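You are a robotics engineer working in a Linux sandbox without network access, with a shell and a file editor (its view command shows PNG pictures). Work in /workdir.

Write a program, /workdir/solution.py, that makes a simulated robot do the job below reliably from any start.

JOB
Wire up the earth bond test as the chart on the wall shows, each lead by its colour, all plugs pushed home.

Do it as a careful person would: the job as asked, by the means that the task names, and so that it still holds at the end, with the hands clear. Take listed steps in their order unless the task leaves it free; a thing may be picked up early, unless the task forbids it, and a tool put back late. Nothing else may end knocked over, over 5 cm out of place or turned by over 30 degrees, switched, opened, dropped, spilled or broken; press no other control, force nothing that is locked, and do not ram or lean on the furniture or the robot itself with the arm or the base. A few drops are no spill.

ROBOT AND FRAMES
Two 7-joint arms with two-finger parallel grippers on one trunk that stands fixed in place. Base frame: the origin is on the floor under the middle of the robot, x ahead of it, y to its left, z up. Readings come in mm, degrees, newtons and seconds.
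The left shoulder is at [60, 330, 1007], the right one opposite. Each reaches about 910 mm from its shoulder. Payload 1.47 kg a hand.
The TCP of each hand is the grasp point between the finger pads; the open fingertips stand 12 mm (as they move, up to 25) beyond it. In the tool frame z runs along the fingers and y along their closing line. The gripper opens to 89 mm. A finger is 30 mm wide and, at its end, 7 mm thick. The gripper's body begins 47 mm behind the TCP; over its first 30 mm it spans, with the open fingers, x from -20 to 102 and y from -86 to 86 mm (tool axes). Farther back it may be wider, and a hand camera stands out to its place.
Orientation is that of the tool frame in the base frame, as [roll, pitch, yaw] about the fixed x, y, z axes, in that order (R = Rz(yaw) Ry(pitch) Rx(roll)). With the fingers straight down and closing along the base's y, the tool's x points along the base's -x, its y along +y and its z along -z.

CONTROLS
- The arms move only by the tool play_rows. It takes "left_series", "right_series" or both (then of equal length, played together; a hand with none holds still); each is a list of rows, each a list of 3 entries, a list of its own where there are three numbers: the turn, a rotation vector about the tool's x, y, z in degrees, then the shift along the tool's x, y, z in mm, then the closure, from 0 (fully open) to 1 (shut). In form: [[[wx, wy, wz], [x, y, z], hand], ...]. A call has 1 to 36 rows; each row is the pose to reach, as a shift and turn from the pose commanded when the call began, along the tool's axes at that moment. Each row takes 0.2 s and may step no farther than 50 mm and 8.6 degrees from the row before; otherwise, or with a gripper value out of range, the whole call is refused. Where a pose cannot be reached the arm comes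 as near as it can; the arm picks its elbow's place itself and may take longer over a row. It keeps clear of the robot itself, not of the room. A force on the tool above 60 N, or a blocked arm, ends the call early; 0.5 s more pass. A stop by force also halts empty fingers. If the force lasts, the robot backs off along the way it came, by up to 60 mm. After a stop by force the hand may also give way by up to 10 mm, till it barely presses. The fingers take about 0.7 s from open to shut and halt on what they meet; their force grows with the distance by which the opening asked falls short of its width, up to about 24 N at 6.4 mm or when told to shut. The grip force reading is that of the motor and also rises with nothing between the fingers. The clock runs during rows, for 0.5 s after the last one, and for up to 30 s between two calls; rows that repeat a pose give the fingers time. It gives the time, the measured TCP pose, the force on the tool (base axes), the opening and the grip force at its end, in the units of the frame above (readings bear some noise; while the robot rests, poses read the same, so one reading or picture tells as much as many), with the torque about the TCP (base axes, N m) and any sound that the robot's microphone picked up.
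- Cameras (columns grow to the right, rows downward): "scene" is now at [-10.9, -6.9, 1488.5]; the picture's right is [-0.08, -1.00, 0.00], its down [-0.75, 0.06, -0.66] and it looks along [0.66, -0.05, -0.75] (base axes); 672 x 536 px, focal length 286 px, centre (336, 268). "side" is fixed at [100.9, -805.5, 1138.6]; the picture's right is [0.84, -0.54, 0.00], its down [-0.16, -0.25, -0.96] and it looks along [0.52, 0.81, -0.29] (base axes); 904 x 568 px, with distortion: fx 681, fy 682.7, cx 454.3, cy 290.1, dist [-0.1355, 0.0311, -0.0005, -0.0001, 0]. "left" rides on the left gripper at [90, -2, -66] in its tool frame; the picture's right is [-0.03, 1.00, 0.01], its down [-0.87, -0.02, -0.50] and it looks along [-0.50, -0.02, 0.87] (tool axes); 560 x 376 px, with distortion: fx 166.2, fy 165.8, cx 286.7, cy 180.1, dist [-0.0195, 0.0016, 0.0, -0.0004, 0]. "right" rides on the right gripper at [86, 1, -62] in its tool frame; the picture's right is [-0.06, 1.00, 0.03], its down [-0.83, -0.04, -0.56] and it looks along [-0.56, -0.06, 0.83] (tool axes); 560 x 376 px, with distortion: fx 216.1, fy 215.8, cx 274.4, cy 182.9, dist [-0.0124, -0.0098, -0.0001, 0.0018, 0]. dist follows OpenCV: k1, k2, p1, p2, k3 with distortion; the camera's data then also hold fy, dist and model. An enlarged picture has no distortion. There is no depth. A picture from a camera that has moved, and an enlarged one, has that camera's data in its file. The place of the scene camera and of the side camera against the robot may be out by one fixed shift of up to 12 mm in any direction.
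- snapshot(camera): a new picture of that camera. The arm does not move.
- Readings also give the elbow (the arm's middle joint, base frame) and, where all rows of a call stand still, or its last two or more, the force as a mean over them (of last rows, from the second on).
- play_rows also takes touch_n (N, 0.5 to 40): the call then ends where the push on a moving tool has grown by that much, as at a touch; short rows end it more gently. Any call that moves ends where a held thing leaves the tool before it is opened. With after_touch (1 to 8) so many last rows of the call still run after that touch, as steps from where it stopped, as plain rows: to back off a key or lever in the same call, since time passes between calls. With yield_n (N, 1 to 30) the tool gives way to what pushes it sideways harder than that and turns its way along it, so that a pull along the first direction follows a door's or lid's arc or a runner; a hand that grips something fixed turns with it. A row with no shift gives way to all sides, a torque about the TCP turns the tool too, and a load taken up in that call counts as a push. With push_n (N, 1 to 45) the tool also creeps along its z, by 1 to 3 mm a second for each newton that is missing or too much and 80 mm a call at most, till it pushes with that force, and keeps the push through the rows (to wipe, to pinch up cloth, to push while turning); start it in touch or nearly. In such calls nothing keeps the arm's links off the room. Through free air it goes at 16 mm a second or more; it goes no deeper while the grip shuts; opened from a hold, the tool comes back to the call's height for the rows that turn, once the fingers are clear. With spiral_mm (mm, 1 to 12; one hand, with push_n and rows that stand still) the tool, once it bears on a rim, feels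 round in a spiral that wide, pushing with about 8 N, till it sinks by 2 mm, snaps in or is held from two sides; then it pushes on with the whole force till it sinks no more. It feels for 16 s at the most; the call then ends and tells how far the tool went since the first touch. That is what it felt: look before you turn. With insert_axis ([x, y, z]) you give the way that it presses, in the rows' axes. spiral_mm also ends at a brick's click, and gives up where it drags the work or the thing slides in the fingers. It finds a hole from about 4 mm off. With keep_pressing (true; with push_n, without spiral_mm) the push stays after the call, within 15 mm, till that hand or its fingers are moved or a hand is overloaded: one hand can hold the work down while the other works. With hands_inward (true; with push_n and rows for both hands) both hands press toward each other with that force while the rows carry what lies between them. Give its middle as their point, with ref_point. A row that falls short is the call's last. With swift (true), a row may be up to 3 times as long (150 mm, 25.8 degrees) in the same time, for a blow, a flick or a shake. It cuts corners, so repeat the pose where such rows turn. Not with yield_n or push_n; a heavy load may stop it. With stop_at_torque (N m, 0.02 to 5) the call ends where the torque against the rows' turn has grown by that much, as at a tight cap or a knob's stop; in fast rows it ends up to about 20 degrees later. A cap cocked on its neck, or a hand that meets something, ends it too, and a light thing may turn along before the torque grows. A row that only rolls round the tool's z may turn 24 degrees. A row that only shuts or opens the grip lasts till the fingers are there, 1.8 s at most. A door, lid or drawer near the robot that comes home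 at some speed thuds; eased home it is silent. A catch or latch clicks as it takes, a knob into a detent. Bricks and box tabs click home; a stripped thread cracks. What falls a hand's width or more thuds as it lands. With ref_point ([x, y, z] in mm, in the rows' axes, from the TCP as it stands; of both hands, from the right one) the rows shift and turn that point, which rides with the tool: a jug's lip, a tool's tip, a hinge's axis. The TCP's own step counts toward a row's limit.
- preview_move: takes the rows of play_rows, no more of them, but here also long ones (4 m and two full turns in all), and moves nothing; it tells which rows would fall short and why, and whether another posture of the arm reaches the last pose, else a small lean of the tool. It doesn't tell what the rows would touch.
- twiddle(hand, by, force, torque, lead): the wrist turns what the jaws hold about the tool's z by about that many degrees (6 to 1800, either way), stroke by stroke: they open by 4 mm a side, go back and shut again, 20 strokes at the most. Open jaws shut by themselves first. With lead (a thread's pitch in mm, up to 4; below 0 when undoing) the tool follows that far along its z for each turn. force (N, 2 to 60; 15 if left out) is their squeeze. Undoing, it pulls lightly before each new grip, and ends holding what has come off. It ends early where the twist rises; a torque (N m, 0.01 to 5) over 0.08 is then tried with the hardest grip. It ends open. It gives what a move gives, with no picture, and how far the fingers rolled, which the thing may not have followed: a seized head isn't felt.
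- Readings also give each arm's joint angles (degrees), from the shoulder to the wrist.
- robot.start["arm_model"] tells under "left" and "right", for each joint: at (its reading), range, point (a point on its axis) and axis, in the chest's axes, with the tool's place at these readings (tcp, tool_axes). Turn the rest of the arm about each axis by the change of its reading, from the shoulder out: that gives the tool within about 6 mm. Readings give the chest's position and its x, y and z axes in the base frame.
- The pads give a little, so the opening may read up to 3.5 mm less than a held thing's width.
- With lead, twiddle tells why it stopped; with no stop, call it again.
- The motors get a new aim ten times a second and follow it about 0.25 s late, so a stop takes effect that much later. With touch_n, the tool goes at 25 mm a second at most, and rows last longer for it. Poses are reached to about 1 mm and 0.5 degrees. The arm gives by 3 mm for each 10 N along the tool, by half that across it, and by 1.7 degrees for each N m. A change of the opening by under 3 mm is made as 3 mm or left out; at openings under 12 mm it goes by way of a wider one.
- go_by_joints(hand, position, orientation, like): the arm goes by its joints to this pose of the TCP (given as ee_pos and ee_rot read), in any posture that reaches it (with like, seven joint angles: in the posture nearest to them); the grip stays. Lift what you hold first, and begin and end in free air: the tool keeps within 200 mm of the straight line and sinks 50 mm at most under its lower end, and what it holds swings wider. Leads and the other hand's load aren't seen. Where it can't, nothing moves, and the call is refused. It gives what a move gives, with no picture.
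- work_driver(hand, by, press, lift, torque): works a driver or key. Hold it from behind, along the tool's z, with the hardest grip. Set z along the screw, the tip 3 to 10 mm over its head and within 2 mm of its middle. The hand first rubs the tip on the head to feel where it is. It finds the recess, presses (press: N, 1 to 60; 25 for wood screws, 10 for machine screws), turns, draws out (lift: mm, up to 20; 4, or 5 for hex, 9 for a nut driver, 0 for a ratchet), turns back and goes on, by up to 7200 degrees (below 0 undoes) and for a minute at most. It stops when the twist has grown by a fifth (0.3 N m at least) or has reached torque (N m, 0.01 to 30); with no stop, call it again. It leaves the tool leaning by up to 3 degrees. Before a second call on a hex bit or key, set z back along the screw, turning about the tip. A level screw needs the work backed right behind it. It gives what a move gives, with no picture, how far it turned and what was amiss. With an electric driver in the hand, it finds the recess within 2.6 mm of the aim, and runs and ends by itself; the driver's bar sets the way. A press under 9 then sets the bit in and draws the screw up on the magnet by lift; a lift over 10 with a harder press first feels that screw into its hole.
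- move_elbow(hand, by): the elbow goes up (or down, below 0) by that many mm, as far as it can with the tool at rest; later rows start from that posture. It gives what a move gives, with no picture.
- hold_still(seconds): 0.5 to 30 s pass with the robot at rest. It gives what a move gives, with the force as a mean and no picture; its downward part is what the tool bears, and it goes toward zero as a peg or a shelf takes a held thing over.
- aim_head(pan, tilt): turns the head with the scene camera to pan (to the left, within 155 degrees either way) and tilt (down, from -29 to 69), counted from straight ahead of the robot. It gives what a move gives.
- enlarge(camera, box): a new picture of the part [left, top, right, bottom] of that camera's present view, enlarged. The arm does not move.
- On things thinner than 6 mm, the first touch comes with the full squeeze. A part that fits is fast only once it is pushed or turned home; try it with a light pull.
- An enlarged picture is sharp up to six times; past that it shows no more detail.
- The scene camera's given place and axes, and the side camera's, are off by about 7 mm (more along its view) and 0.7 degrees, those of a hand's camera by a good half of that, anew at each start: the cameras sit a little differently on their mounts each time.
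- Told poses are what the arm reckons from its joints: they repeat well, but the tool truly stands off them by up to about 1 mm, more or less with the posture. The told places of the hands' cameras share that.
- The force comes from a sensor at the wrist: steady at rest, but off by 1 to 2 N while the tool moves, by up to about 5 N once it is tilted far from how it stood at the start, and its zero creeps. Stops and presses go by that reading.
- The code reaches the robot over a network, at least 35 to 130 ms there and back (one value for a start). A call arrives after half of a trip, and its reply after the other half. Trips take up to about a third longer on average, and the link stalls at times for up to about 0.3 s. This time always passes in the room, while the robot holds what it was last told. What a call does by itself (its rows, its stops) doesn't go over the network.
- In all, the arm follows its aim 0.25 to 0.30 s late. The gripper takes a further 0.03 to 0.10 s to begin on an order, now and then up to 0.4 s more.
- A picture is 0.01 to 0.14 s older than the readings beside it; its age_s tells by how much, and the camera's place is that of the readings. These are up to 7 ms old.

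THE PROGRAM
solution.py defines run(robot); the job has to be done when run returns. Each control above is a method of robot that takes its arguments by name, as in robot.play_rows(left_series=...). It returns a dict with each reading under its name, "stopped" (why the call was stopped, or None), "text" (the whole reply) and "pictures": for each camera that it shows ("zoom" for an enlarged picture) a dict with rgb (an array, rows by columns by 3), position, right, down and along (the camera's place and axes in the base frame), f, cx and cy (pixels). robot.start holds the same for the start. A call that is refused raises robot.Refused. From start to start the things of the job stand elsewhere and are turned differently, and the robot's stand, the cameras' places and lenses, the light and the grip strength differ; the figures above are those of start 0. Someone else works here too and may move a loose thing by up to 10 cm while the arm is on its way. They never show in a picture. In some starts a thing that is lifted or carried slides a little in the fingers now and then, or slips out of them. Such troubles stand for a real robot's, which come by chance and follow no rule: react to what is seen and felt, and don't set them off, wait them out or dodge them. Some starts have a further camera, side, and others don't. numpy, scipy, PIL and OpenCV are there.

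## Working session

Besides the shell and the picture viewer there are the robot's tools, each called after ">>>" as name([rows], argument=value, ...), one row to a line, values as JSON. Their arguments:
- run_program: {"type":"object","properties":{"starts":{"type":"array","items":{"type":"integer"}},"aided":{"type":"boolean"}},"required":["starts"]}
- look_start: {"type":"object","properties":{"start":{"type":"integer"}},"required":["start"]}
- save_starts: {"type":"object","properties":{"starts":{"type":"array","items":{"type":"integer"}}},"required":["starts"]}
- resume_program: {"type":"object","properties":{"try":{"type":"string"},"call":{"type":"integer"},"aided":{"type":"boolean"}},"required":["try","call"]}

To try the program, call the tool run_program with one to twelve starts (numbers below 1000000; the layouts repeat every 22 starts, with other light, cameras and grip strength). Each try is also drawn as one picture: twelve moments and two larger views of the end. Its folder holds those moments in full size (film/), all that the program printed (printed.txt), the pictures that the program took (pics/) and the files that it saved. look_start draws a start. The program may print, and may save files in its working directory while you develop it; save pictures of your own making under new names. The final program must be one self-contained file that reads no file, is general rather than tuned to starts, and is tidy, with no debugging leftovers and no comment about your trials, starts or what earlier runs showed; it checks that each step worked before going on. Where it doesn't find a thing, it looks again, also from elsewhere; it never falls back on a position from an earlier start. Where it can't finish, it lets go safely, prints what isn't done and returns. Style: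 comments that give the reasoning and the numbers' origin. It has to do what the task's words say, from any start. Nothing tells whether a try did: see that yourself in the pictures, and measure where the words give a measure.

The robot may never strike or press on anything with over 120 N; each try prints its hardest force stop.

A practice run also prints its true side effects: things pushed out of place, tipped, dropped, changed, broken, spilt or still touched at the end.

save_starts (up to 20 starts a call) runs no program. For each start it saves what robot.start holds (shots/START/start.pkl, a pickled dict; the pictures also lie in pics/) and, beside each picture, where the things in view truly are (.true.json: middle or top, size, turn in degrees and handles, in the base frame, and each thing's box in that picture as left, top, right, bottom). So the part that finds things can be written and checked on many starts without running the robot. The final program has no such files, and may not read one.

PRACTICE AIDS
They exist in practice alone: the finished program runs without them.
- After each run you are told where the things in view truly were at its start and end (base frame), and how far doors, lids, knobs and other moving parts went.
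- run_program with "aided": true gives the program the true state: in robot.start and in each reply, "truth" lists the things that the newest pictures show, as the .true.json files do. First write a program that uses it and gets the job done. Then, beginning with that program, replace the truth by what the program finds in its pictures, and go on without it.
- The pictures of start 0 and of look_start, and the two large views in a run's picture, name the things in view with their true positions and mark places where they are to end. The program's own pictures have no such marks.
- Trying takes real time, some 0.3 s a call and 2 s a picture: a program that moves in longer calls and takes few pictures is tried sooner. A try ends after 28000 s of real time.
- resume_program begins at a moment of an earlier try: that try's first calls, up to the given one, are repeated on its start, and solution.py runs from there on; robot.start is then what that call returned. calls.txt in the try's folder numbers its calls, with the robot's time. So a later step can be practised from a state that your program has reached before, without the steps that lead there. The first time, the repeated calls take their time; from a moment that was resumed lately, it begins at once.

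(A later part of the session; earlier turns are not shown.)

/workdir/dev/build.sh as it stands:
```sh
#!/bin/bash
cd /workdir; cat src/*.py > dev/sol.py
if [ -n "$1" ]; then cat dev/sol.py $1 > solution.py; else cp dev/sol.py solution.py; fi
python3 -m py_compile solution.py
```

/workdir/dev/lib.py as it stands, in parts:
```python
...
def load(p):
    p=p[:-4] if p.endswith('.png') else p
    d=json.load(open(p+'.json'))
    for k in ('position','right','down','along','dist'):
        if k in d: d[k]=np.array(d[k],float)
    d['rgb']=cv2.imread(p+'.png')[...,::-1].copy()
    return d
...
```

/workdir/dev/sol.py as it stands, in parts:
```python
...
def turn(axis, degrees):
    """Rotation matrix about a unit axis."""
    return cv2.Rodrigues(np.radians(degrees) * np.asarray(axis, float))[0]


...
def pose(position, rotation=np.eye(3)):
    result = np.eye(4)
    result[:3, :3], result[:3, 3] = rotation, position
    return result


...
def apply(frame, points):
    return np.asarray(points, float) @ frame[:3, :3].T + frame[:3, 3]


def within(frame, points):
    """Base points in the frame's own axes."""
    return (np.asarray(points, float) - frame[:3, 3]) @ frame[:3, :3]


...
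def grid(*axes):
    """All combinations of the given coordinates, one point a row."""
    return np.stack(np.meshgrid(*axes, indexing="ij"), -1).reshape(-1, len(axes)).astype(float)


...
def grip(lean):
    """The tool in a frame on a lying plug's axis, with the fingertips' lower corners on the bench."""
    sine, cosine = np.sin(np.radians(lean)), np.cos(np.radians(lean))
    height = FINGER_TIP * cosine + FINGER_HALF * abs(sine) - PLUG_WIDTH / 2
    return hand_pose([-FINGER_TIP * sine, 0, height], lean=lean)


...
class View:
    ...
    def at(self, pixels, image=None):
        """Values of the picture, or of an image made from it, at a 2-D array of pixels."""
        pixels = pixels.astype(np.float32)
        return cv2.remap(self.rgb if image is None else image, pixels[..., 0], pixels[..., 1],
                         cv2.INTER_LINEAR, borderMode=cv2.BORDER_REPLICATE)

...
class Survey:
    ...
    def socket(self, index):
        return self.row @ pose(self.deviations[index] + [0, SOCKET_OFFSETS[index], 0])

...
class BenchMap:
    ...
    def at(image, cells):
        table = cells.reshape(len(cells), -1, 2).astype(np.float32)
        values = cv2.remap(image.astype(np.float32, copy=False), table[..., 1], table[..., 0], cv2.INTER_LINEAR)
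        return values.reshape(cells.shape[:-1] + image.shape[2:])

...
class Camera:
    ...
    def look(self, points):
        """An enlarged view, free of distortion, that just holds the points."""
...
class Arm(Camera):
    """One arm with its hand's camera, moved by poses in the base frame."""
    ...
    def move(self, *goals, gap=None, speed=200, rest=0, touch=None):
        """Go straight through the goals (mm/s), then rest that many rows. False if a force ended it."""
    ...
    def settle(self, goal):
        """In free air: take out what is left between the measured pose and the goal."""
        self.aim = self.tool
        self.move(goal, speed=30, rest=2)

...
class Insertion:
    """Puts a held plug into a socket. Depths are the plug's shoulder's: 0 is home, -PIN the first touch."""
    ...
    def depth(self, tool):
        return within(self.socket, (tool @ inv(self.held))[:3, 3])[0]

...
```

View /workdir/view/a.png

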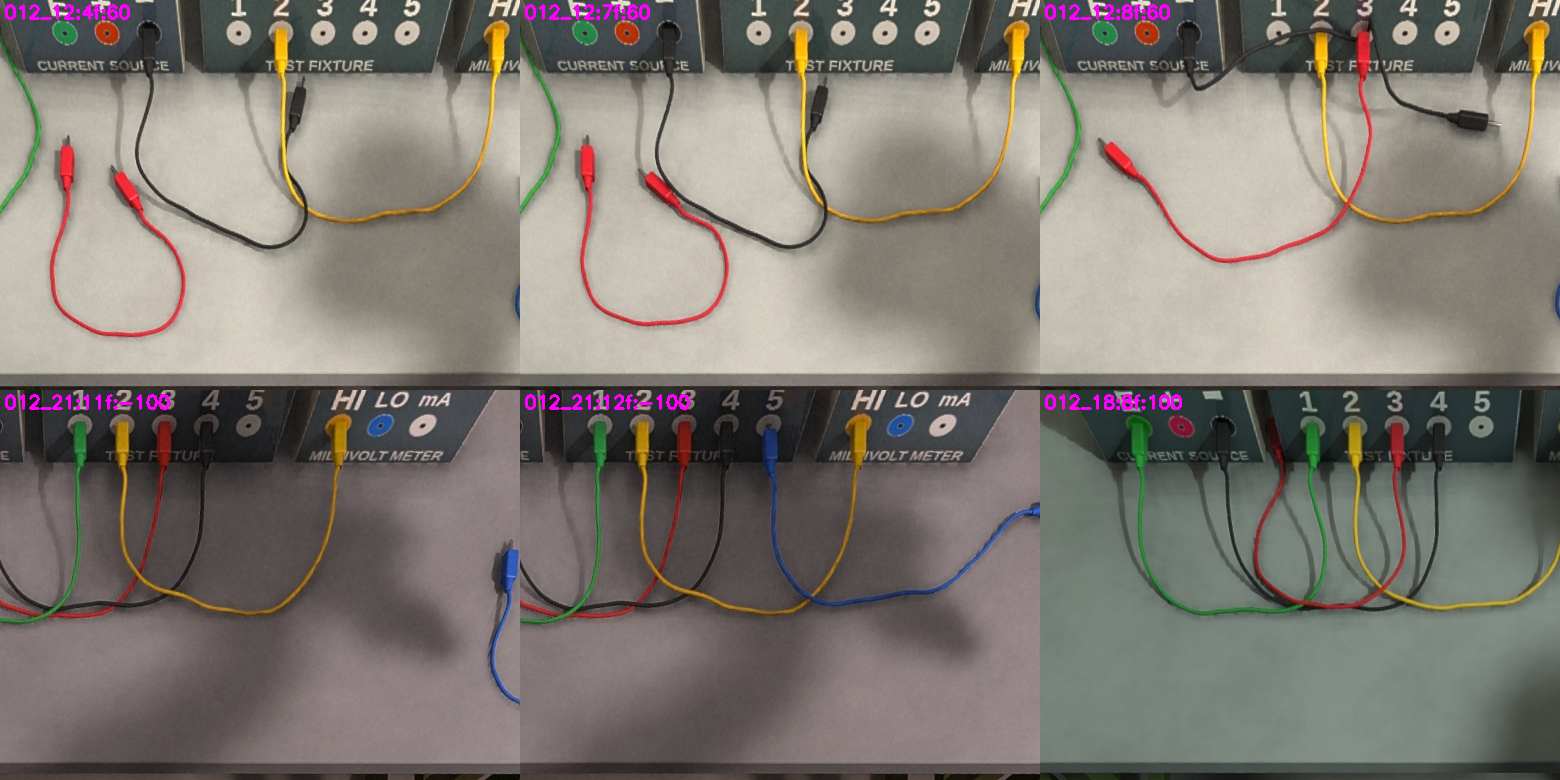

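```bash
cd /workdir && cat > dev/ins_stats.py <<'E'
import sys,re,glob,numpy as np
R=[]
for run in sys.argv[1:]:
  for d in sorted(glob.glob(f'/workdir/runs/{run}_start*')):
    for l in open(d+'/log.txt'):
        l=l.split('] ',1)[-1].strip()
        if l.startswith('#'): n=l.split()[0]
        if l.startswith('plan'): m=re.search(r'plan (\w+) .*back (\S+) lean (\S+)',l);arm,back,lean=m[1],float(m[2]),float(m[3])
        if l.startswith('picked'): h=float(l.split()[2])
        if l.startswith('carried') and 'inhand' in l: v=[float(x) for x in re.search(r'inhand \[(.*?)\]',l)[1].split()];tilt=float(re.search(r'tilt (\S+)',l)[1])
        if l.startswith('ins') and back:
            off=eval(l[4:l.index(')')+1]);f=[int(x) for x in re.findall(r'/(-?\d+)',l.split('*')[0])]
            s,c=np.sin(np.radians(lean)),np.cos(np.radians(lean))
            H=25.2*c+15*s-6
            fw=-v[0]*c+v[2]*s-25.2*s-(back-13); up=H-(v[0]*s+v[2]*c)+0.7+(h if h>2 else 0)
            R.append((d[14:]+n,arm[0],back,lean,h,round(fw,1),round(v[1],1),round(up,1),tilt,off,max(f,default=0),'*' in l));back=0
ok=[r for r in R if r[9]==(0,0)];no=[r for r in R if r[9]!=(0,0)]
for nm,G in(('first',ok),('later',no)):
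    G9=[r for r in G if r[8]>=89]
    print(nm,len(G),'flat',len(G9),'up mean/sd',np.mean([r[7] for r in G9]).round(2),np.std([r[7] for r in G9]).round(2),'h',np.mean([r[4] for r in G9]).round(2),'F',np.percentile([r[10] for r in G9],[50,90,100]),'tilts',sorted(int(r[8]) for r in G if r[8]<89))
for r in R:
    if (r[9]!=(0,0) and r[8]>=89) or r[10]>27: print(*r)
E
python3 dev/ins_stats.py 011 012; sed -n '/#9 /,$p' runs/012_start17/log.txt | grep -A5 "red" | cut -c1-260
```

```text
first 166 flat 161 up mean/sd -0.19 0.75 h 0.15 F [13. 20. 42.] tilts [83, 84, 86, 87, 87]
later 39 flat 26 up mean/sd 0.07 1.77 h 0.95 F [12. 20. 24.] tilts [74, 81, 82, 82, 83, 84, 86, 86, 86, 87, 88, 88, 88]
011_start1#11 l 20.0 8.0 -0.0 1.1 -0.3 0.3 90.0 (0, 2.5) 10 True
011_start2#3 l 20.0 8.0 0.4 0.3 -0.2 0.2 91.0 (0, 2.5) 20 True
011_start2#6 l 20.0 8.0 0.7 -0.3 0.7 -0.1 90.0 (0, 2.5) 18 True
011_start2#8 l 20.0 8.0 0.6 0.7 -0.0 -0.1 89.0 (0, 2.5) 20 True
011_start4#12 l 20.0 8.0 0.0 0.3 0.0 -0.8 92.0 (0, 0) 29 True
011_start5#13 l 20.0 8.0 1.7 -1.1 -1.1 -2.4 90.0 (0, 2.5) 13 True
011_start6#6 l 20.0 8.0 0.3 0.6 -0.1 2.0 83.0 (0, 0) 37 True
011_start6#9 r 20.0 8.0 0.4 -1.2 0.2 -0.3 90.0 (0, 2.5) 5 True
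011_start7#1 l 20.0 8.0 0.2 -0.3 0.1 -0.9 90.0 (0, 2.5) 13 True
011_start8#8 l 20.0 8.0 0.1 -0.0 -0.7 0.4 89.0 (0, 2.5) 19 True
012_start10#11 l 20.0 8.0 0.4 0.9 0.3 -0.6 90.0 (0, 2.5) 15 True
012_start10#14 r 20.0 8.0 0.1 1.7 -0.4 -0.5 90.0 (0, 2.5) 11 True
012_start11#4 l 20.0 8.0 0.1 1.0 -0.1 0.6 86.0 (0, 2.5) 37 True
012_start11#12 r 20.0 8.0 0.1 -0.1 0.3 -0.0 87.0 (0, 0) 31 True
012_start12#1 r 20.0 8.0 0.7 0.1 0.3 -0.5 90.0 (0, 2.5) 8 True
012_start12#7 l 24.0 8.0 0.5 -0.2 0.1 -0.7 90.0 (0, 0) 42 False
012_start12#12 l 20.0 8.0 0.7 0.9 0.1 -0.4 90.0 (0, 2.5) 9 True
012_start14#17 l 20.0 8.0 -0.5 0.1 -0.6 0.8 86.0 (0, 2.5) 33 True
012_start15#4 l 20.0 8.0 0.3 -0.7 1.1 1.4 81.0 (0, 2.5) 34 True
012_start15#12 l 20.0 8.0 0.5 -0.3 1.4 -1.6 90.0 (0, 2.5) 22 True
012_start15#13 l 20.0 8.0 0.0 -0.5 1.4 -1.2 90.0 (0, 2.5) 11 True
012_start16#10 l 20.0 8.0 0.2 0.3 0.7 -0.2 90.0 (0, 2.5) 6 True
012_start16#11 r 20.0 8.0 0.5 -0.2 -0.5 -1.8 89.0 (0, 2.5) 6 True
012_start16#12 r 20.0 8.0 0.6 -0.2 -0.8 -1.0 89.0 (0, 2.5) 7 True
012_start16#18 r 20.0 8.0 0.7 -0.4 -0.7 2.4 74.0 (0, 5) 32 False
012_start17#3 l 20.0 8.0 0.6 -0.7 0.3 -0.2 90.0 (0, 2.5) 16 True
012_start17#9 l 20.0 8.0 1.1 4.0 0.7 4.0 104.0 (-2.5, 0) 1 False
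012_start17#11 l 20.0 8.0 3.8 -2.1 -0.1 4.1 105.0 (0, 0) 42 False
012_start17#12 l 20.0 8.0 4.2 -2.8 0.6 5.0 107.0 (0, 0) 29 False
012_start17#17 l 20.0 8.0 4.8 2.9 0.4 4.1 108.0 (-2.5, 0) 1 False
012_start17#18 l 24.0 8.0 3.8 -0.9 0.4 4.9 107.0 (-2.5, 0) 1 False
012_start17#20 l 20.0 8.0 5.7 7.1 1.8 2.3 90.0 (-2.5, 0) 6 False
012_start17#24 l 20.0 8.0 0.0 1.1 -0.5 -1.3 89.0 (0, 2.5) 24 True
012_start18#5 l 20.0 8.0 1.4 0.7 -1.0 -1.0 89.0 (0, 2.5) 18 True
012_start20#7 l 20.0 8.0 2.4 -0.5 -0.3 0.1 86.0 (0, 2.5) 28 True
012_start21#2 r 20.0 8.0 -0.2 0.1 0.6 -0.5 90.0 (0, 2.5) 17 True
012_start21#6 r 20.0 8.0 -0.2 -0.5 0.8 0.1 90.0 (0, 2.5) 18 True
012_start21#11 r 20.0 8.0 0.2 0.8 1.2 0.3 87.0 (0, 2.5) 44 False
[276 442s] #9 red [-105.  231.  -37.] 8 -> 1 | red 0.51 blu 0.51 0.50
[279 448s]   seen lying True err [-0.6  1.2  1.8] 177 tilt 90 20:3.0 24:3.0 12:3.0 4:3.0 60:3.0
[279 448s]   plan left PLUG back 20 lean 8 yaw 12 5
[285 458s]   picked h 1.1 gap 12.1 inhand [-11.8   0.2  20. ] tilt 104
[287 465s]   carried gap 12.1 inhand [-11.9   0.7  19.6] tilt 104 [ 0.1 -0.1 -0.3]
[312 498s]   ins (-2.5, 0) -18.9/-0 -17.0/1 -19.1/0 -19.2/-0 -17.0/0 -18.9/-0 -19.0/-0 -17.1/0 -18.6/-0 -19.1/-0 -17.0/0 -18.7/-0 -19.3/-0 -13.1/-1 -19.6/-0 -18.6/-0 -17.3/0 -18.6/-0 -19.3/-0 -17.1/0 -19.3/-0 -60.9/-1 -59.8/-0 true [ -0.1 -38.9   0.1]
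--
[318 503s] #10 red [-79. 185. -37.] 13 -> 1 | red 0.33 blu 0.52 0.50
[321 508s]   seen lying False err [0.2 1.5 6.4] 173 tilt 80 20:3.0 24:3.0 12:2.8 4:2.2
[321 508s]   plan left MOVE to [-131.  226.   51.] back 4 lean 8 yaw -3 35
[327 518s]   picked h 3.8 gap 12.4 inhand [12.4  0.6 22.2] tilt 90
[329 524s]   carried gap 12.4 inhand [12.6  0.5 21.9] tilt 91 [ 0.8 -0.1 -0.3]
[336 534s] #11 red [-124.  183.  -37.] 27 -> 1 | red 0.46 blu 0.52 0.50
[339 538s]   seen lying True err [-0.2  1.4  1.9] -180 tilt 90 20:2.6 24:2.8 12:2.2 4:2.5 60:2.8 70:2.8 80:2.7 90:2.9 100:2.8 110:2.7 120:1.4 130:1.1 140:0.6 150:0.7 160:0.1 170:0.0 180:0.0 190:0.0
[339 538s]   plan left PLUG back 20 lean 8 yaw 27 5
[345 548s]   picked h 3.8 gap 12.1 inhand [-5.4  0.3 21.4] tilt 106
[347 556s]   carried gap 12.1 inhand [-5.3 -0.1 22.4] tilt 105 [ 0.2 -0.4 -0.2]
[371 587s]   ins (0, 0) -18.9/0 -10.6/0 -10.6/7 -10.7/11 -10.6/17 -10.5/21 -10.4/27 -9.4/29 -7.9/29 -6.2/29 -5.1/30 2.4/21 3.4/24 5.0/26 5.0/31 5.0/35 5.0/42 4.9/1 2.7/-0 4.9/0 -60.9/-0 -59.6/0 true [ -0.1 -38.9   0.1]
--
[377 593s] #12 red [-84. 186. -37.] 6 -> 1 | red 0.43 blu 0.52 0.50
[380 598s]   seen lying True err [-1.2  1.7  1.9] 179 tilt 90 20:3.0 24:3.0 12:3.0 4:2.9
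[380 598s]   plan left PLUG back 20 lean 8 yaw 7 5
[386 608s]   picked h 4.2 gap 12.1 inhand [-4.5  0.5 22.2] tilt 107
[388 614s]   carried gap 12.1 inhand [-4.7  0.6 21.8] tilt 107 [ 0.3 -0.2 -0.2]
[409 642s]   ins (0, 0) -19.1/0 -10.3/0 -10.1/6 -10.0/11 -10.1/18 -10.3/22 -9.8/26 -8.8/27 -7.4/28 -6.0/29 -3.8/29 -2.1/29 5.0/20 5.0/27 4.7/1 2.8/-0 4.8/0 -60.3/-0 -58.9/-1 true [ -0.1 -38.9   0.1]
--
[415 648s] #13 blue [ -20. -302.  -37.] 7 -> 7 | red 0.37 blu 0.52 0.50
[418 654s]   seen lying True err [-0.1 -0.   0.9] -0 tilt 90 20:1.5 24:0.4 12:2.8 4:3.0 60:0.0 70:0.0 80:0.0 90:0.0 100:0.0 110:0.0 120:0.0 130:0.0 140:0.0 150:0.0
[418 654s]   plan right PLUG back 24 lean 8 yaw 7 5
[424 664s]   picked h 0.4 gap 12.1 inhand [-10.9   0.6  23.5] tilt 90
[428 681s]   carried gap 12.1 inhand [-10.8  -0.1  24.2] tilt 90 [ 0.3 -0.1 -0.3]
[439 695s]   ins (0, 0) -19.0/0 -7.7/6 -5.9/8 -4.9/12 -4.5/14 -2.5/16 0.2/16* 0.5/26 0.7/-1 true [ 0.2  0.5 -0.1]
[445 703s] #14 blue [ -33. -304.  -37.] -44 -> 9 | red 0.38 blu 0.50
[448 708s]   seen lying True err [0.1 1.1 0.9] 0 tilt 90 20:0.0 24:0.0 12:0.0 4:0.0 60:0.0 70:0.0 80:0.0 90:0.0 100:0.0 110:0.0 120:0.0 130:0.0 140:0.0 150:0.0 160:0.0 170:0.0 180:0.0 190:0.0
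[448 708s]   plan right MOVE to [-137. -212.   51.] back 60 lean 8 yaw -27 23
[454 719s]   picked h 0.5 gap 2.9 inhand [-47.6  -3.3  28.5] tilt 90
[456 726s]   carried gap 2.9 inhand [-44.5  -6.2  38.8] tilt 73 [ 0.2 -0.2 -0.1]
[463 737s] #15 blue [ -83. -204.  -37.] -15 -> 9 | red 0.38 blu 0.58
[466 743s]   seen lying True err [-0.2  0.4  0.9] 0 tilt 90 20:0.0 24:0.0 12:0.0 4:0.0 60:0.0 70:0.0 80:0.0 90:0.0 100:0.0 110:0.0 120:0.0 130:0.0 140:0.0 150:0.0 160:0.0 170:0.0 180:0.0 190:0.0
[466 743s]   plan right PLUG back 20 lean 8 yaw -14 5
[472 753s]   picked h 0.3 gap 12.1 inhand [-7.1  0.3 22.7] tilt 90
[474 758s]   carried gap 12.1 inhand [-7.2  0.3 23.5] tilt 93 [ 0.4 -0.1 -0.5]
[488 776s]   ins (0, 0) -19.2/0 -8.0/-3 -8.0/2 -6.9/6 -6.1/10 -5.7/13 -4.9/17 -4.0/22 -2.4/25 -0.6/25* 0.5/34 0.5/-4 true [ 0.4  1.  -0.1]
[494 784s] #16 red [-96. 198. -37.] 14 -> 1 | red 0.38
[497 788s]   seen lying True err [-0.9  1.5  1.9] 180 tilt 90 20:3.0 24:3.0 12:3.0 4:3.0 60:3.0 70:3.0 80:3.0 90:3.0 100:3.0 110:2.4 120:0.0 130:0.6 140:2.3 150:2.1 160:1.1 170:0.0 180:0.0 190:0.0
[497 788s]   plan left MOVE to [-236.   57.   51.] back 120 lean 8 yaw -15 -25
[503 797s]   picked h 1.5 gap 2.9 inhand [ 3.4 26.7 29.7] tilt 90
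[509 810s] TROUBLE the lead is caught
[512 812s] #17 red [-102.  183.  -37.] 17 -> 1 | red 0.46
[515 817s]   seen lying True err [-0.8  1.6  1.9] -179 tilt 90 20:3.0 24:3.0 12:3.0 4:3.0
[515 817s]   plan left PLUG back 20 lean 8 yaw 17 5
[521 826s]   picked h 4.8 gap 12.1 inhand [-9.6 -0.3 24.3] tilt 106
[523 833s]   carried gap 12.1 inhand [-10.2   0.4  24.1] tilt 108 [0.2 0.1 0.1]
[548 866s]   ins (-2.5, 0) -18.4/0 -16.1/0 -19.2/-0 -18.5/-0 -16.0/1 -18.8/0 -18.5/-0 -16.1/0 -19.2/-0 -19.1/0 -15.9/1 -18.5/0 -19.6/-0 -16.0/0 -19.4/-0 -18.0/-0 -16.1/0 -18.6/-0 -18.8/0 -15.9/0 -18.5/0 -61.9/-0 -62.2/0 true [ -0.1 -38.9   0.1]
--
[554 872s] #18 red [-92. 181. -37.] 18 -> 1 | red 0.47
[557 878s]   seen lying True err [-1.2  1.6  1.9] 178 tilt 90 20:3.0 24:3.0 12:3.0 4:3.0
[557 878s]   plan left PLUG back 24 lean 8 yaw 22 5
[563 888s]   picked h 3.8 gap 12.1 inhand [-10.6   0.3  22.4] tilt 107
[565 894s]   carried gap 12.1 inhand [-10.6   0.4  22.3] tilt 107 [ 0.  -0.1 -0.1]
[590 934s]   ins (-2.5, 0) -18.8/-0 -11.4/1 -18.5/-0 -19.3/-0 -11.6/0 -18.6/-0 -19.5/-0 -11.8/0 -18.3/0 -19.5/0 -11.6/1 -19.0/-0 -19.3/-0 -11.7/0 -18.9/-0 -18.6/-0 -11.6/0 -18.5/-0 -19.6/-0 -11.6/-0 -18.4/-0 -56.4/-0 -56.3/-0 true [ -0.1 -38.9   0.1]
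--
[596 940s] #19 red [-87. 183. -37.] 21 -> 1 | red 0.40
[599 946s]   seen lying True err [-0.3  1.5  1.9] 180 tilt 90 20:3.0 24:3.0 12:3.0 4:3.0
[599 946s]   plan left MOVE to [-122.  216.   51.] back 4 lean 8 yaw 22 35
[605 956s]   picked h 0.4 gap 12.1 inhand [ 8.8  0.  20.6] tilt 91
[607 962s]   carried gap 12.1 inhand [ 8.2 -0.2 20.3] tilt 90 [ 0.4  0.  -0.2]
[614 971s] #20 red [-125.  184.  -37.] 49 -> 1 | red 0.51
[617 975s]   seen lying True err [0.3 1.5 1.9] -179 tilt 90 20:3.0 24:3.0 12:3.0 4:3.0
[617 975s]   plan left PLUG back 20 lean 8 yaw 48 5
[623 985s]   picked h 5.7 gap 12.8 inhand [-13.5   1.8  28. ] tilt 90
[625 992s]   carried gap 12.8 inhand [-13.9   1.8  27.3] tilt 90 [ 0.   0.2 -0.1]
[650 1028s]   ins (-2.5, 0) -19.7/1 -12.5/0 -12.9/-12 -25.6/0 -19.6/2 -18.5/-0 -18.3/1 -14.4/-4 -17.9/-3 -22.4/-0 -21.5/1 -21.3/6 -17.3/6 -13.6/2 -13.6/-8 -24.2/-0 -16.1/-1 -21.0/2 -19.1/2 -12.8/0 -17.2/-4 -63.2/-0 -64.2/0 true [ -0.1 -38.9   0.1]
--
[656 1034s] #21 red [-114.  196.  -37.] 20 -> 1 | red 0.47
[659 1038s]   seen lying True err [-0.2  0.5  2.9] 179 tilt 90 20:2.4 24:2.1 12:2.8 4:2.9 60:1.1 70:2.6 80:3.0 90:3.0 100:3.0 110:3.0 120:3.0 130:3.0 140:2.2 150:2.0 160:0.0 170:0.0 180:0.0 190:0.0
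[659 1038s]   plan left PLUG back 24 lean 8 yaw 24 5
[669 1054s] TROUBLE the fingers shut to 16.7 mm
[672 1056s] #22 red [-115.  194.  -37.] 21 -> 1 | red 0.45
[675 1060s]   seen lying True err [-0.7  0.5  2.9] 179 tilt 90 20:2.0 24:1.6 12:2.5 4:2.7 60:0.9 70:2.6 80:3.0 90:3.0 100:3.0 110:3.0 120:3.0 130:3.0 140:2.5 150:2.1 160:0.0 170:0.0 180:0.0 190:0.0
[675 1060s]   plan left MOVE to [-241.  118.   51.] back 60 lean 8 yaw 88 97
[681 1072s]   picked h 0.3 gap 2.0 inhand [-45.1 -23.8  24.4] tilt 100
[683 1080s]   carried gap 2.0 inhand [-30.5 -11.5  58.9] tilt 38 [ 0.1 -0.1 -0.4]
[690 1090s] #23 red [-210.  162.  -37.] 55 -> 1 | red 0.52
[693 1094s]   seen lying True err [0.5 0.4 2.9] 180 tilt 90 20:0.0 24:0.0 12:0.0 4:0.0 60:0.0 70:0.0 80:0.0 90:0.0 100:0.0 110:0.0 120:0.0 130:0.0 140:0.5 150:2.0 160:3.0 170:3.0 180:3.0
[693 1094s]   plan left PLUG back 20 lean 8 yaw 54 5
[703 1110s] TROUBLE the fingers shut to 16.7 mm
[706 1112s] #24 red [-210.  162.  -37.] 57 -> 1 | red 0.51
[709 1116s]   seen lying True err [0.8 0.5 2.9] 180 tilt 90 20:0.0 24:0.0 12:0.0 4:0.0 60:0.0 70:0.0 80:0.0 90:0.0 100:0.0 110:0.0 120:0.0 130:0.0 140:0.9 150:2.4 160:3.0 170:3.0 180:3.0 190:2.9
[709 1116s]   plan left PLUG back 20 lean 8 yaw 56 5
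[715 1127s]   picked h 0.0 gap 12.1 inhand [-8.4 -0.6 22.6] tilt 90
[717 1139s]   carried gap 12.1 inhand [-8.3 -0.5 24.4] tilt 89 [ 0.4 -0.2 -0.3]
[718 1141s]     play_rows ['left hand out of reach, approached as far as the arm can: row 1 (row 1: joint 1, 3, 7 at its end (1 is at the shoulder); short by 11.0 mm and 1.0 degr']
```

```bash
cd /workdir && cat dev/tail_x.py | head -40; grep -h "ins (0, 2.5)" runs/011_start{1,2,6,7}/log.txt runs/012_start{10,12,16}/log.txt | cut -c1-200; head -5 runs/012_start21/calls.txt; ls runs/012_start21 | tr '\n' ' '
```

```text
def run(robot):
    np.set_printoptions(precision=1,suppress=True,linewidth=220)
    def rd(r): return np.array(r['right_ee_pos']),np.array(r['right_force'])
    R=Rotation.from_euler('xyz',robot.start['right_ee_rot'],degrees=True).as_matrix()
    def step(d,c=1.0,n=1):
        r=robot.play_rows(right_series=[[[0,0,0],(R.T@[d*(i+1)/n,0,0]).tolist(),c] for i in range(n)]);p,f=rd(r)
        t=min((t for t in r['truth'] if t['name']=='yellow plug'),key=lambda t:abs(t['centre'][1]+42))
        return f"{p[0]-669.5:.1f}/{-f[0]:.1f}/{t['centre'][0]:.0f}"+('*' if 'heard' in r['text'] else '')
    robot.snapshot(camera='right')
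    print('in ',*[step(1.5) for _ in range(6)])
    print('out',*[step(-1) for _ in range(34)])
    print('in ',*[step(1) for _ in range(36)])
    print([t for t in robot.snapshot(camera='scene')['truth'] if 'yellow' in t['name']])
[106 159s]   ins (0, 2.5) -18.6/0 -12.9/1 -19.5/-0 -18.5/0 -7.1/5 -6.3/9 -5.5/11 -4.9/17 -4.9/21 -0.7/17* 0.0/25 -0.2/-2 true [ 0.4 -0.1  1.3]
[157 255s]   ins (0, 2.5) -19.3/0 -14.2/1 -18.4/0 -19.9/0 -9.3/1 -9.3/7 -9.0/12 -9.0/17 -7.0/18 -7.0/21 -1.8/14 -0.4/17* 1.0/24 1.2/-2 true [ 0.1 -0.2  1.3]
[330 566s]   ins (0, 2.5) -19.3/0 -13.7/0 -18.9/-0 -18.8/-0 -6.8/5 -5.7/8 -3.6/10 -0.9/10* -0.7/20 -0.7/-1 true [ 0.6 -0.8  1.2]
[141 212s]   ins (0, 2.5) -18.8/0 -13.1/0 -19.0/0 -19.2/0 -8.2/6 -6.9/8 -6.0/12 -5.4/16 -4.2/20 -1.1/17* -0.4/26 -0.3/-0 true [ 0.3 -0.5  0.4]
[229 361s]   ins (0, 2.5) -18.6/-0 -12.0/-0 -18.6/-0 -18.9/-0 -7.3/6 -5.7/7 -5.1/11 -3.9/16 -1.5/16 0.7/18* 0.7/27 0.8/-0 true [ 0.5 -0.3  0.4]
[278 450s]   ins (0, 2.5) -18.8/-0 -12.9/-0 -19.1/-0 -18.6/-0 -8.9/6 -6.2/10 -5.9/14 -5.4/16 -4.7/20 -1.4/18* -0.1/29 -0.5/-1 true [ 0.5 -0.5  0.4]
[105 151s]   ins (0, 2.5) -18.6/-0 -14.4/0 -18.9/-0 -18.9/-0 -6.1/5 -5.3/6 -4.2/12 -2.9/12 -2.4/17* -2.2/29 -2.1/-1 true [-2.1  0.2  1. ]
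[270 449s]   ins (0, 2.5) -19.3/-0 -12.0/-0 -18.7/-0 -18.7/0 -5.8/2 -3.9/5 -2.0/5 0.8/5* 0.8/17 0.9/1 true [-0.6  0.1  0.7]
[80 113s]   ins (0, 2.5) -18.7/0 -12.3/0 -18.5/-0 -18.9/-0 -7.9/4 -5.6/6 -4.7/9 -3.9/12 -1.1/13* 0.4/20 0.4/-3 true [0.  0.3 0.3]
[221 374s]   ins (0, 2.5) -18.8/-0 -12.8/0 -18.8/-0 -18.7/-0 -9.0/7 -7.2/10 -7.2/15 -7.2/19 -7.1/24 -3.1/19 -3.1/25 1.6/21* 2.4/27 2.5/-5 true [-0.2  0.6  0.3]
[317 564s]   ins (0, 2.5) -19.1/-0 -14.1/0 -18.7/-0 -18.7/0 -7.9/6 -6.9/10 -5.7/14 -4.0/15 -1.1/15* -0.9/27 -0.9/0 true [-0.7  0.6  0. ]
[392 699s]   ins (0, 2.5) -18.5/0 -13.8/-0 -19.3/0 -19.7/0 -7.4/6 -6.6/9 -4.3/11 -1.7/11* -1.6/23 -1.6/-4 true [-0.6  0.4  0.1]
[79 117s]   ins (0, 2.5) -19.4/0 -12.9/0 -18.6/-0 -18.5/-0 -6.4/4 -4.7/6 -2.8/8 -0.3/7* -0.1/20 -0.1/1 true [0.4 0.1 0.7]
[305 521s]   ins (0, 2.5) -19.5/0 -13.9/0 -17.9/-0 -18.9/-0 -7.1/3 -5.8/6 -4.7/9 -2.1/8* -0.6/16 -0.7/-2 true [ 0.6 -0.3  0.3]
[210 349s]   ins (0, 2.5) -18.5/-0 -13.3/0 -19.2/-0 -19.0/-0 -5.7/3 -4.7/5 -3.5/9 -1.0/9* -0.8/20 -0.7/-1 true [-0.6  0.7  0.5]
[286 498s]   ins (0, 2.5) -17.8/0 -12.7/0 -18.4/0 -19.4/0 -6.6/3 -4.8/5 -3.1/6 -1.0/6* -0.0/18 -0.0/-3 true [-0.6 -0.1  0.4]
[315 550s]   ins (0, 2.5) -19.0/-0 -12.4/0 -19.0/-0 -19.4/0 -6.3/2 -3.9/5 -1.9/4 0.4/6* 0.4/15 0.4/0 true [ 0.3 -0.  -0.5]
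[344 598s]   ins (0, 2.5) -18.7/-0 -13.7/1 -18.9/-0 -18.9/-0 -5.6/2 -4.7/4 -1.8/4 0.0/7* 0.0/16 0.0/0 true [-0.6 -0.2  0. ]
1 4.8 s go_by_joints
2 9.8 s go_by_joints
3 10.9 s aim_head
4 10.9 s snapshot
5 13.0 s enlarge
calls.txt film film.png log.txt m01f.pkl m01n.pkl m02f.pkl m02n.pkl m03f.pkl m03n.pkl m04f.pkl m04n.pkl m05f.pkl m05n.pkl m06f.pkl m06n.pkl m07f.pkl m07n.pkl m08f.pkl m08n.pkl m09f.pkl m09n.pkl m10f.pkl m10n.pkl m11f.pkl m11n.pkl m12f.pkl m13f.pkl m13n.pkl m14f.pkl pics printed.txt solution.py state117.pkl state147.pkl state177.pkl state207.pkl state238.pkl state269.pkl state298.pkl state316.pkl state334.pkl state371.pkl state393.pkl state422.pkl state56.pkl state86.pkl 
```

```bash
cd /workdir && cat > dev/tail_x.py <<'E'
import pickle
def run(robot):
    np.set_printoptions(precision=2,suppress=True,linewidth=220)
    st=pickle.load(open('/workdir/runs/012_start21/state334.pkl','rb')) if False else STATE
    robot.start['pictures'].update(robot.snapshot(camera='right')['pictures'])
    arm=Arm(robot,'right');arm.closure=1.0
    arm.survey.row,arm.survey.correction,arm.survey.deviations=map(np.array,st)
    last={}
    n=arm.note
    def note(r): n(r);last.update(r)
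    arm.note=note
    S=arm.survey.socket(7)
    I=Insertion(arm,S,pose([-20,0,0])@grip(8))
    arm.move(I.at(-22),touch=8);arm.settle(I.at(-20))
    print(last['text'])
    def W(): return np.r_[np.array(last['right_force'])@S[:3,:3],1000*np.array(last['right_wrist_torque'])@S[:3,:3]]
    for k in range(3):
        arm.move(rest=3);print(W())
    w0=W()
    def show(tag):
        w=W()-w0;tcp=within(S,arm.tool[:3,3]);sh=within(S,(arm.tool@inv(I.held))[:3,3])
        m=w[3:]+np.cross(tcp,w[:3])
        print(tag,'sh',sh,'F',w[:3],'M@mouth',m,'contact y,z',np.array([-m[2]/w[0],m[1]/w[0]]),arm.heard)
    for off in ((6,0),(-6,0),(0,6)):
        I.offset=off;arm.move(I.at(-19),speed=30);arm.move(I.at(-5),speed=8,touch=5)
        d=I.depth(arm.tool);arm.move(I.at(d),rest=3);show(off)
        for e in (3,6):
            arm.move(I.at(d+e),speed=8,rest=3);show(e)
        arm.move(I.at(-19),speed=30,rest=3);show('free')
    print([(within(arm.tool@inv(I.held),t['centre']),t['tilt']) for t in robot.snapshot(camera='right')['truth'] if t['name']=='blue plug'])
E
python3 - <<'E'
import pickle
st=pickle.load(open('/workdir/runs/012_start21/state334.pkl','rb'))
open('/workdir/dev/tail_x.py','a').write('STATE='+repr([a.tolist() for a in st['sv'][2]])+'\n')
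E
dev/build.sh dev/tail_x.py
```

```text
(no output)
```

>>> resume_program(try="012_start21", call=346, aided=true)

```text
start 21: the program ran to its end; ended at 639 s after 25 calls; force stops 0; side effects: bond blue a is still touched; picture: runs/013_start21/film.png
truly, at the start (base frame, mm): green lead middle [510.0, 316.0, 751.0]; green plug middle [575.0, 391.0, 754.0], turned -87.0 degrees; green plug middle [648.0, 298.0, 754.0], turned -80.0 degrees; red lead middle [443.0, 49.0, 751.0]; red plug middle [557.0, 133.0, 754.0], turned -71.0 degrees; red plug middle [530.0, 37.0, 754.0], turned -47.0 degrees; black lead middle [435.0, -118.0, 751.0]; black plug middle [499.0, -31.0, 754.0], turned -51.0 degrees; black plug middle [534.0, -74.0, 754.0], turned -51.0 degrees; yellow lead middle [454.0, -193.0, 753.0]; yellow plug middle [560.0, -186.0, 754.0], turned -113.0 degrees; yellow plug middle [550.0, -215.0, 754.0], turned -81.0 degrees; blue lead middle [525.0, -435.0, 751.0]; blue plug middle [629.0, -476.0, 754.0], turned -128.0 degrees; blue plug middle [605.0, -483.0, 754.0], turned -111.0 degrees
truly, at the end (base frame, mm): green lead middle [512.0, 79.0, 767.0]; green plug middle [613.0, 162.0, 791.0], turned -88.0 degrees; green plug middle [617.0, -3.0, 791.0], turned -89.0 degrees; red lead middle [517.0, 18.0, 766.0]; red plug middle [614.0, 122.0, 791.0], turned -88.0 degrees; red plug middle [619.0, -83.0, 791.0], turned -89.0 degrees; black lead middle [519.0, -22.0, 767.0]; black plug middle [615.0, 82.0, 791.0], turned -88.0 degrees; black plug middle [620.0, -123.0, 791.0], turned -89.0 degrees; yellow lead middle [522.0, -148.0, 768.0]; yellow plug middle [618.0, -43.0, 791.0], turned -88.0 degrees; yellow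 plug middle [623.0, -248.0, 791.0], turned -89.0 degrees; blue lead middle [528.0, -285.0, 761.0]; blue plug middle [605.0, -163.0, 798.0], turned -88.0 degrees; blue plug middle [596.0, -462.0, 754.0], turned -164.0 degrees; card cover middle [393.0, 693.0, 763.0], turned -91.0 degrees
time: 609.4
left_ee_pos: [330.1, 560.1, 1060.0]
left_ee_rot: [179.8, -0.2, -124.9]
left_force: [0.5, 0.0, 0.1]
left_mean force: [0.41, -0.11, 0.19]
left_wrist_torque: [-0.01, 0.09, 0.0]
left_finger_gap: 20.0
left_grasp_force: 0.1
left_joint angles: [-151.4, 43.2, 131.9, 122.9, -30.6, 89.5, -135.0]
left_elbow: [-75.0, 447.7, 1245.1]
right_ee_pos: [591.1, -164.4, 812.7]
right_ee_rot: [179.9, 8.0, -178.5]
right_force: [0.0, -0.1, -0.3]
right_mean force: [0.06, -0.08, -0.25]
right_wrist_torque: [0.0, 0.0, 0.0]
right_finger_gap: 12.0
right_grasp_force: 25.7
right_joint angles: [-42.3, 54.3, 72.2, 110.4, -66.6, 59.4, -123.0]
right_elbow: [276.0, -459.9, 1165.2]
right joints allow a turn about the tool's z of: [360.0, -50.0]
chest position: [0.0, 0.2, 1007.1]
chest axes: [[1.0, 0.0, 0.0], [0.0, 1.0, 0.0], [0.0, 0.0, 1.0]]
head pan, tilt: [-3.7, 49.9]
[-0.   -0.1  -0.2  10.26  9.73  0.  ]
[ 0.09 -0.3  -0.4  30.52 19.2   0.  ]
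[ -0.1    0.1   -0.1  -30.25  -9.2  -10.  ]
(6, 0) sh [-17.12   6.21   0.1 ] F [-0.1 -0.1 -0.1] M@mouth [63.   52.16 24.59] contact y,z [ 239.68 -508.27] 
3 sh [-17.13   6.2    0.17] F [-6.64 -1.42  2.4 ] M@mouth [87.2  35.21 78.82] contact y,z [11.87 -5.3 ] 
6 sh [-17.14   6.23   0.15] F [-14.11  -3.83   5.3 ] M@mouth [ 90.81 114.09 114.85] contact y,z [ 8.14 -8.09] 
free sh [-18.62   6.16   0.7 ] F [ 0.29 -0.51  0.  ] M@mouth [92.29 54.07 39.65] contact y,z [-138.33  188.63] 
(-6, 0) sh [-17.15  -5.98   0.7 ] F [-0.01 -0.3  -0.1 ] M@mouth [28.67 55.2  12.17] contact y,z [ 1529.76 -6941.14] 
3 sh [-17.15  -5.68   0.27] F [-7.05 -1.61  2.7 ] M@mouth [ 22.18  69.16 -34.13] contact y,z [-4.84 -9.82] 
6 sh [-17.16  -5.63   0.25] F [-13.59  -3.04   4.9 ] M@mouth [ 22.65  77.48 -61.99] contact y,z [-4.56 -5.7 ] 
free sh [-18.45  -5.95   0.1 ] F [ 0.4  -0.11 -0.1 ] M@mouth [24.5  63.61 16.99] contact y,z [-42.77 160.14] 
(0, 6) sh [-17.24   0.03   6.73] F [ 0.39 -0.31  0.  ] M@mouth [60.22 69.57 22.68] contact y,z [-57.87 177.52] 
3 sh [-17.25  -0.01   6.71] F [-6.35 -1.73  2.5 ] M@mouth [50.22  3.92 19.45] contact y,z [ 3.06 -0.62] 
6 sh [-17.2    0.04   6.75] F [-13.4   -3.55   4.8 ] M@mouth [ 83.66 -33.03  32.66] contact y,z [2.44 2.47] 
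free sh [-19.33   0.29   6.63] F [ 0.59 -0.32  0.1 ] M@mouth [ 61.15 109.35  23.43] contact y,z [-39.59 184.76] 
[(array([-10.09,   1.4 ,   0.38]), 87), (array([ -27.05, -297.55,  -41.61]), 90)]
```

```bash
cd /workdir && cat > dev/x_head.py <<'E'
def setup(robot,side,sock,back=20,lean=8):
    np.set_printoptions(precision=1,suppress=True,linewidth=220)
    robot.start['pictures'].update(robot.snapshot(camera=side)['pictures'])
    arm=Arm(robot,side);arm.closure=1.0
    arm.survey.row,arm.survey.correction,arm.survey.deviations=map(np.array,STATE[1 if side=='left' else 2])
    S=arm.survey.socket(sock)
    return arm,S,Insertion(arm,S,pose([-back,0,0])@grip(lean))
def truth(robot,arm,I):
    t=min((t for t in robot.snapshot(camera=arm.name)['truth'] if 'plug' in t['name']),key=lambda t:norm(np.array(t['centre'])-apply(arm.tool,[0,0,22])))
    return within(arm.tool@inv(I.held),t['centre'])+[13,0,0],within(I.socket,t['centre'])+[13,0,0],t['tilt']
E
cat > dev/x.sh <<'E'
#!/bin/bash
# x.sh body.py run state
cd /workdir; cat dev/x_head.py $1 > dev/tail_x.py
python3 - <<P
import pickle,glob
f=max((f for f in glob.glob('/workdir/runs/$2/state*.pkl') if int(f.split('state')[1][:-4])<=$3),key=lambda f:int(f.split('state')[1][:-4]))
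st=pickle.load(open(f,'rb'))
open('/workdir/dev/tail_x.py','a').write('STATE='+repr([[a.tolist() for a in s] for s in st['sv']])+'\nSEATED='+repr({int(k):v for k,v in st['seated'].items()})+'\nROW='+repr(st['row'].tolist())+'\n')
P
dev/build.sh dev/tail_x.py
E
chmod +x dev/x.sh
cat > /tmp/b.py <<'E'
def run(robot):
    arm,S,I=setup(robot,'right',7)
    arm.move(I.at(-24),touch=8);arm.settle(I.at(-22))
    arm.look(apply(arm.tool@inv(I.held),grid([-70,35],[-20,20],[-15,15])))
    print(truth(robot,arm,I))
    f0=arm.force
    def F(): return (arm.force-f0)@S[:3,:3]
    def sh(): return within(S,(arm.tool@inv(I.held))[:3,3])
    for off in ((0,-1),(0,0),(0,1),(0,2),(0,3),(0,4),(-2,1.5),(-1,1.5),(1,1.5),(2,1.5)):
        I.offset=off;arm.move(I.at(-20),speed=30);arm.settle(I.at(-20));arm.move(I.at(-13),speed=8,touch=6)
        print(off,sh(),F());arm.move(I.at(-20),speed=30,rest=1)
    I.offset=np.array([0,2.5]);arm.settle(I.at(-20));arm.move(I.at(-12),speed=8,touch=9)
    d=I.depth(arm.tool)
    for k in range(14):
        I.offset=I.offset+0.3*F()[1:];d+=2
        arm.move(I.at(d),speed=8);print(round(d,1),I.offset,sh(),F(),arm.heard)
        if 'snap' in arm.heard or F()[0]<-40: break
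    print(truth(robot,arm,I))
E
dev/x.sh /tmp/b.py 012_start21 346
```

```text
(no output)
```

>>> resume_program(try="012_start21", call=346, aided=true)

```text
start 21: the program ran to its end; ended at 674 s after 62 calls; force stops 0; side effects: bond blue a is still touched; picture: runs/014_start21/film.png
truly, at the start (base frame, mm): green lead middle [510.0, 316.0, 751.0]; green plug middle [575.0, 391.0, 754.0], turned -87.0 degrees; green plug middle [648.0, 298.0, 754.0], turned -80.0 degrees; red lead middle [443.0, 49.0, 751.0]; red plug middle [557.0, 133.0, 754.0], turned -71.0 degrees; red plug middle [530.0, 37.0, 754.0], turned -47.0 degrees; black lead middle [435.0, -118.0, 751.0]; black plug middle [499.0, -31.0, 754.0], turned -51.0 degrees; black plug middle [534.0, -74.0, 754.0], turned -51.0 degrees; yellow lead middle [454.0, -193.0, 753.0]; yellow plug middle [560.0, -186.0, 754.0], turned -113.0 degrees; yellow plug middle [550.0, -215.0, 754.0], turned -81.0 degrees; blue lead middle [525.0, -435.0, 751.0]; blue plug middle [629.0, -476.0, 754.0], turned -128.0 degrees; blue plug middle [605.0, -483.0, 754.0], turned -111.0 degrees
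truly, at the end (base frame, mm): green lead middle [512.0, 79.0, 767.0]; green plug middle [613.0, 162.0, 791.0], turned -88.0 degrees; green plug middle [617.0, -3.0, 791.0], turned -89.0 degrees; red lead middle [517.0, 18.0, 766.0]; red plug middle [614.0, 122.0, 791.0], turned -88.0 degrees; red plug middle [619.0, -83.0, 791.0], turned -89.0 degrees; black lead middle [519.0, -22.0, 767.0]; black plug middle [615.0, 82.0, 791.0], turned -88.0 degrees; black plug middle [620.0, -123.0, 791.0], turned -89.0 degrees; yellow lead middle [522.0, -148.0, 768.0]; yellow plug middle [618.0, -43.0, 791.0], turned -88.0 degrees; yellow plug middle [623.0, -248.0, 791.0], turned -89.0 degrees; blue lead middle [532.0, -285.0, 760.0]; blue plug middle [615.0, -164.0, 793.0], turned -88.0 degrees; blue plug middle [596.0, -462.0, 754.0], turned -164.0 degrees; card cover middle [393.0, 693.0, 763.0], turned -91.0 degrees
(array([2.6, 1. , 0.1]), array([-19.4,   0.8,   0.1]), 87)
(0, -1) [-17.3   0.6  -1.2] [-0.1  0.   0.1]
(0, 0) [-16.6   0.3   0.2] [ 0.3 -0.4 -0.1]
(0, 1) [-16.4   0.1   0.8] [ 0.3 -0.3  0. ]
(0, 2) [-14.3  -0.2   1.8] [-3.8 -0.8  1.6]
(0, 3) [-14.5   0.    2. ] [-2.2 -1.5 -0.5]
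(0, 4) [-14.7  -0.1   2.2] [-2.6 -0.  -2. ]
(-2, 1.5) [-14.3  -0.1   1.8] [-3.8  0.5  2.6]
(-1, 1.5) [-14.8  -0.1   1.9] [-2.5  0.5  0.9]
(1, 1.5) [-16.3   1.1   1.5] [ 0.2 -0.  -0.4]
(2, 1.5) [-16.5   1.4   1.5] [-0.2 -0.3  0.2]
-12.1 [-0.5  2.6] [-13.9   0.2   1.9] [-3.9 -0.6  0. ] 
-10.1 [-0.7  2.6] [-13.3   0.2   2. ] [-6.8 -0.7  1.2] 
-8.1 [-0.9  2.9] [-10.1  -0.2   2. ] [-4.4 -0.3  0.6] 
-6.1 [-1.   3.1] [-9.5 -0.2  2.1] [-7.1 -1.2  1.2] 
-4.1 [-1.3  3.5] [-9.2 -0.2  2. ] [-9.5 -1.4  0.6] 
-2.1 [-1.8  3.7] [-8.6  0.   1.9] [-14.8  -2.6   2.1] 
-0.1 [-2.5  4.3] [-8.6  0.1  1.9] [-19.6  -2.3   2.9] 
1.9 [-3.2  5.2] [-8.6  0.1  1.9] [-23.9  -3.3   3.1] 
3.9 [-4.2  6.1] [-8.5  0.1  1.9] [-26.8  -2.2   1.7] 
5.9 [-4.9  6.6] [-8.5  0.1  1.8] [-29.6  -1.2   1.4] 
7.9 [-5.2  7. ] [-8.5  0.1  1.7] [-33.5  -1.9   2.9] 
9.9 [-5.8  7.9] [-8.6 -0.1  1.5] [-37.   -2.    2.5] 
11.9 [-6.4  8.6] [-8.5 -0.1  1.4] [-39.8  -1.    1.4] 
13.9 [-6.7  9.1] [-8.5 -0.1  1.3] [-42.5  -1.3   2. ] 
(array([2. , 0.6, 0.3]), array([-6.5,  0.4,  2.1]), 86)
```

```bash
cd /workdir && cat > /tmp/b.py <<'E'
def run(robot):
    arm,S,I=setup(robot,'right',7)
    last={}
    n=arm.note
    def note(r): n(r);last.update(r)
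    arm.note=note
    arm.move(I.at(-24),touch=8);arm.settle(I.at(-22))
    def W(): return np.r_[np.array(last['right_force'])@S[:3,:3],1000*np.array(last['right_wrist_torque'])@S[:3,:3]]
    ws=[]
    for k in range(4): arm.move();ws.append(W())
    w0=np.mean(ws,axis=0)
    def F(): return (W()-w0)[:3]
    def M():
        w=W()-w0;return (w[3:]+np.cross(within(S,arm.tool[:3,3]),w[:3])).round()
    def sh(): return within(S,(arm.tool@inv(I.held))[:3,3])
    def at(d,off,p): return S@pose([2,0,0],turn([0,1,0],-p))@pose([d-2,*off])@I.held
    for p in (0,1.5,3.5,5.5,7):
        off=np.array([-0.3,2.2]);arm.move(at(-21,off,p),speed=20);arm.settle(at(-20,off,p));arm.move(at(-13,off,p),speed=8)
        d=-13;o=[]
        for k in range(6):
            off=off+0.3*F()[1:];d+=2
            arm.move(at(d,off,p),speed=8);o.append(f"{sh()[0]:.1f}/{-F()[0]:.0f}/{M()[1]:.0f}")
            if sh()[0]>-6.5: break
        print(p,*o,off)
        if p==0:
            for q in (0,-1,-2,-1,0,1,2,3,4):
                arm.move(at(d,off,q),speed=8);print(' rock',q,sh(),F(),M(),arm.heard)
                if sh()[0]>-6.5: break
            p=q
        arm.move(at(-22,(-0.3,2.2),p),speed=8)
        print(truth(robot,arm,I))
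E
dev/x.sh /tmp/b.py 012_start21 346; ls runs/014_start21/pics
```

```text
395_right.json
395_right.png
398_zoom.json
398_zoom.png
399_right.json
399_right.png
458_right.json
458_right.png
```

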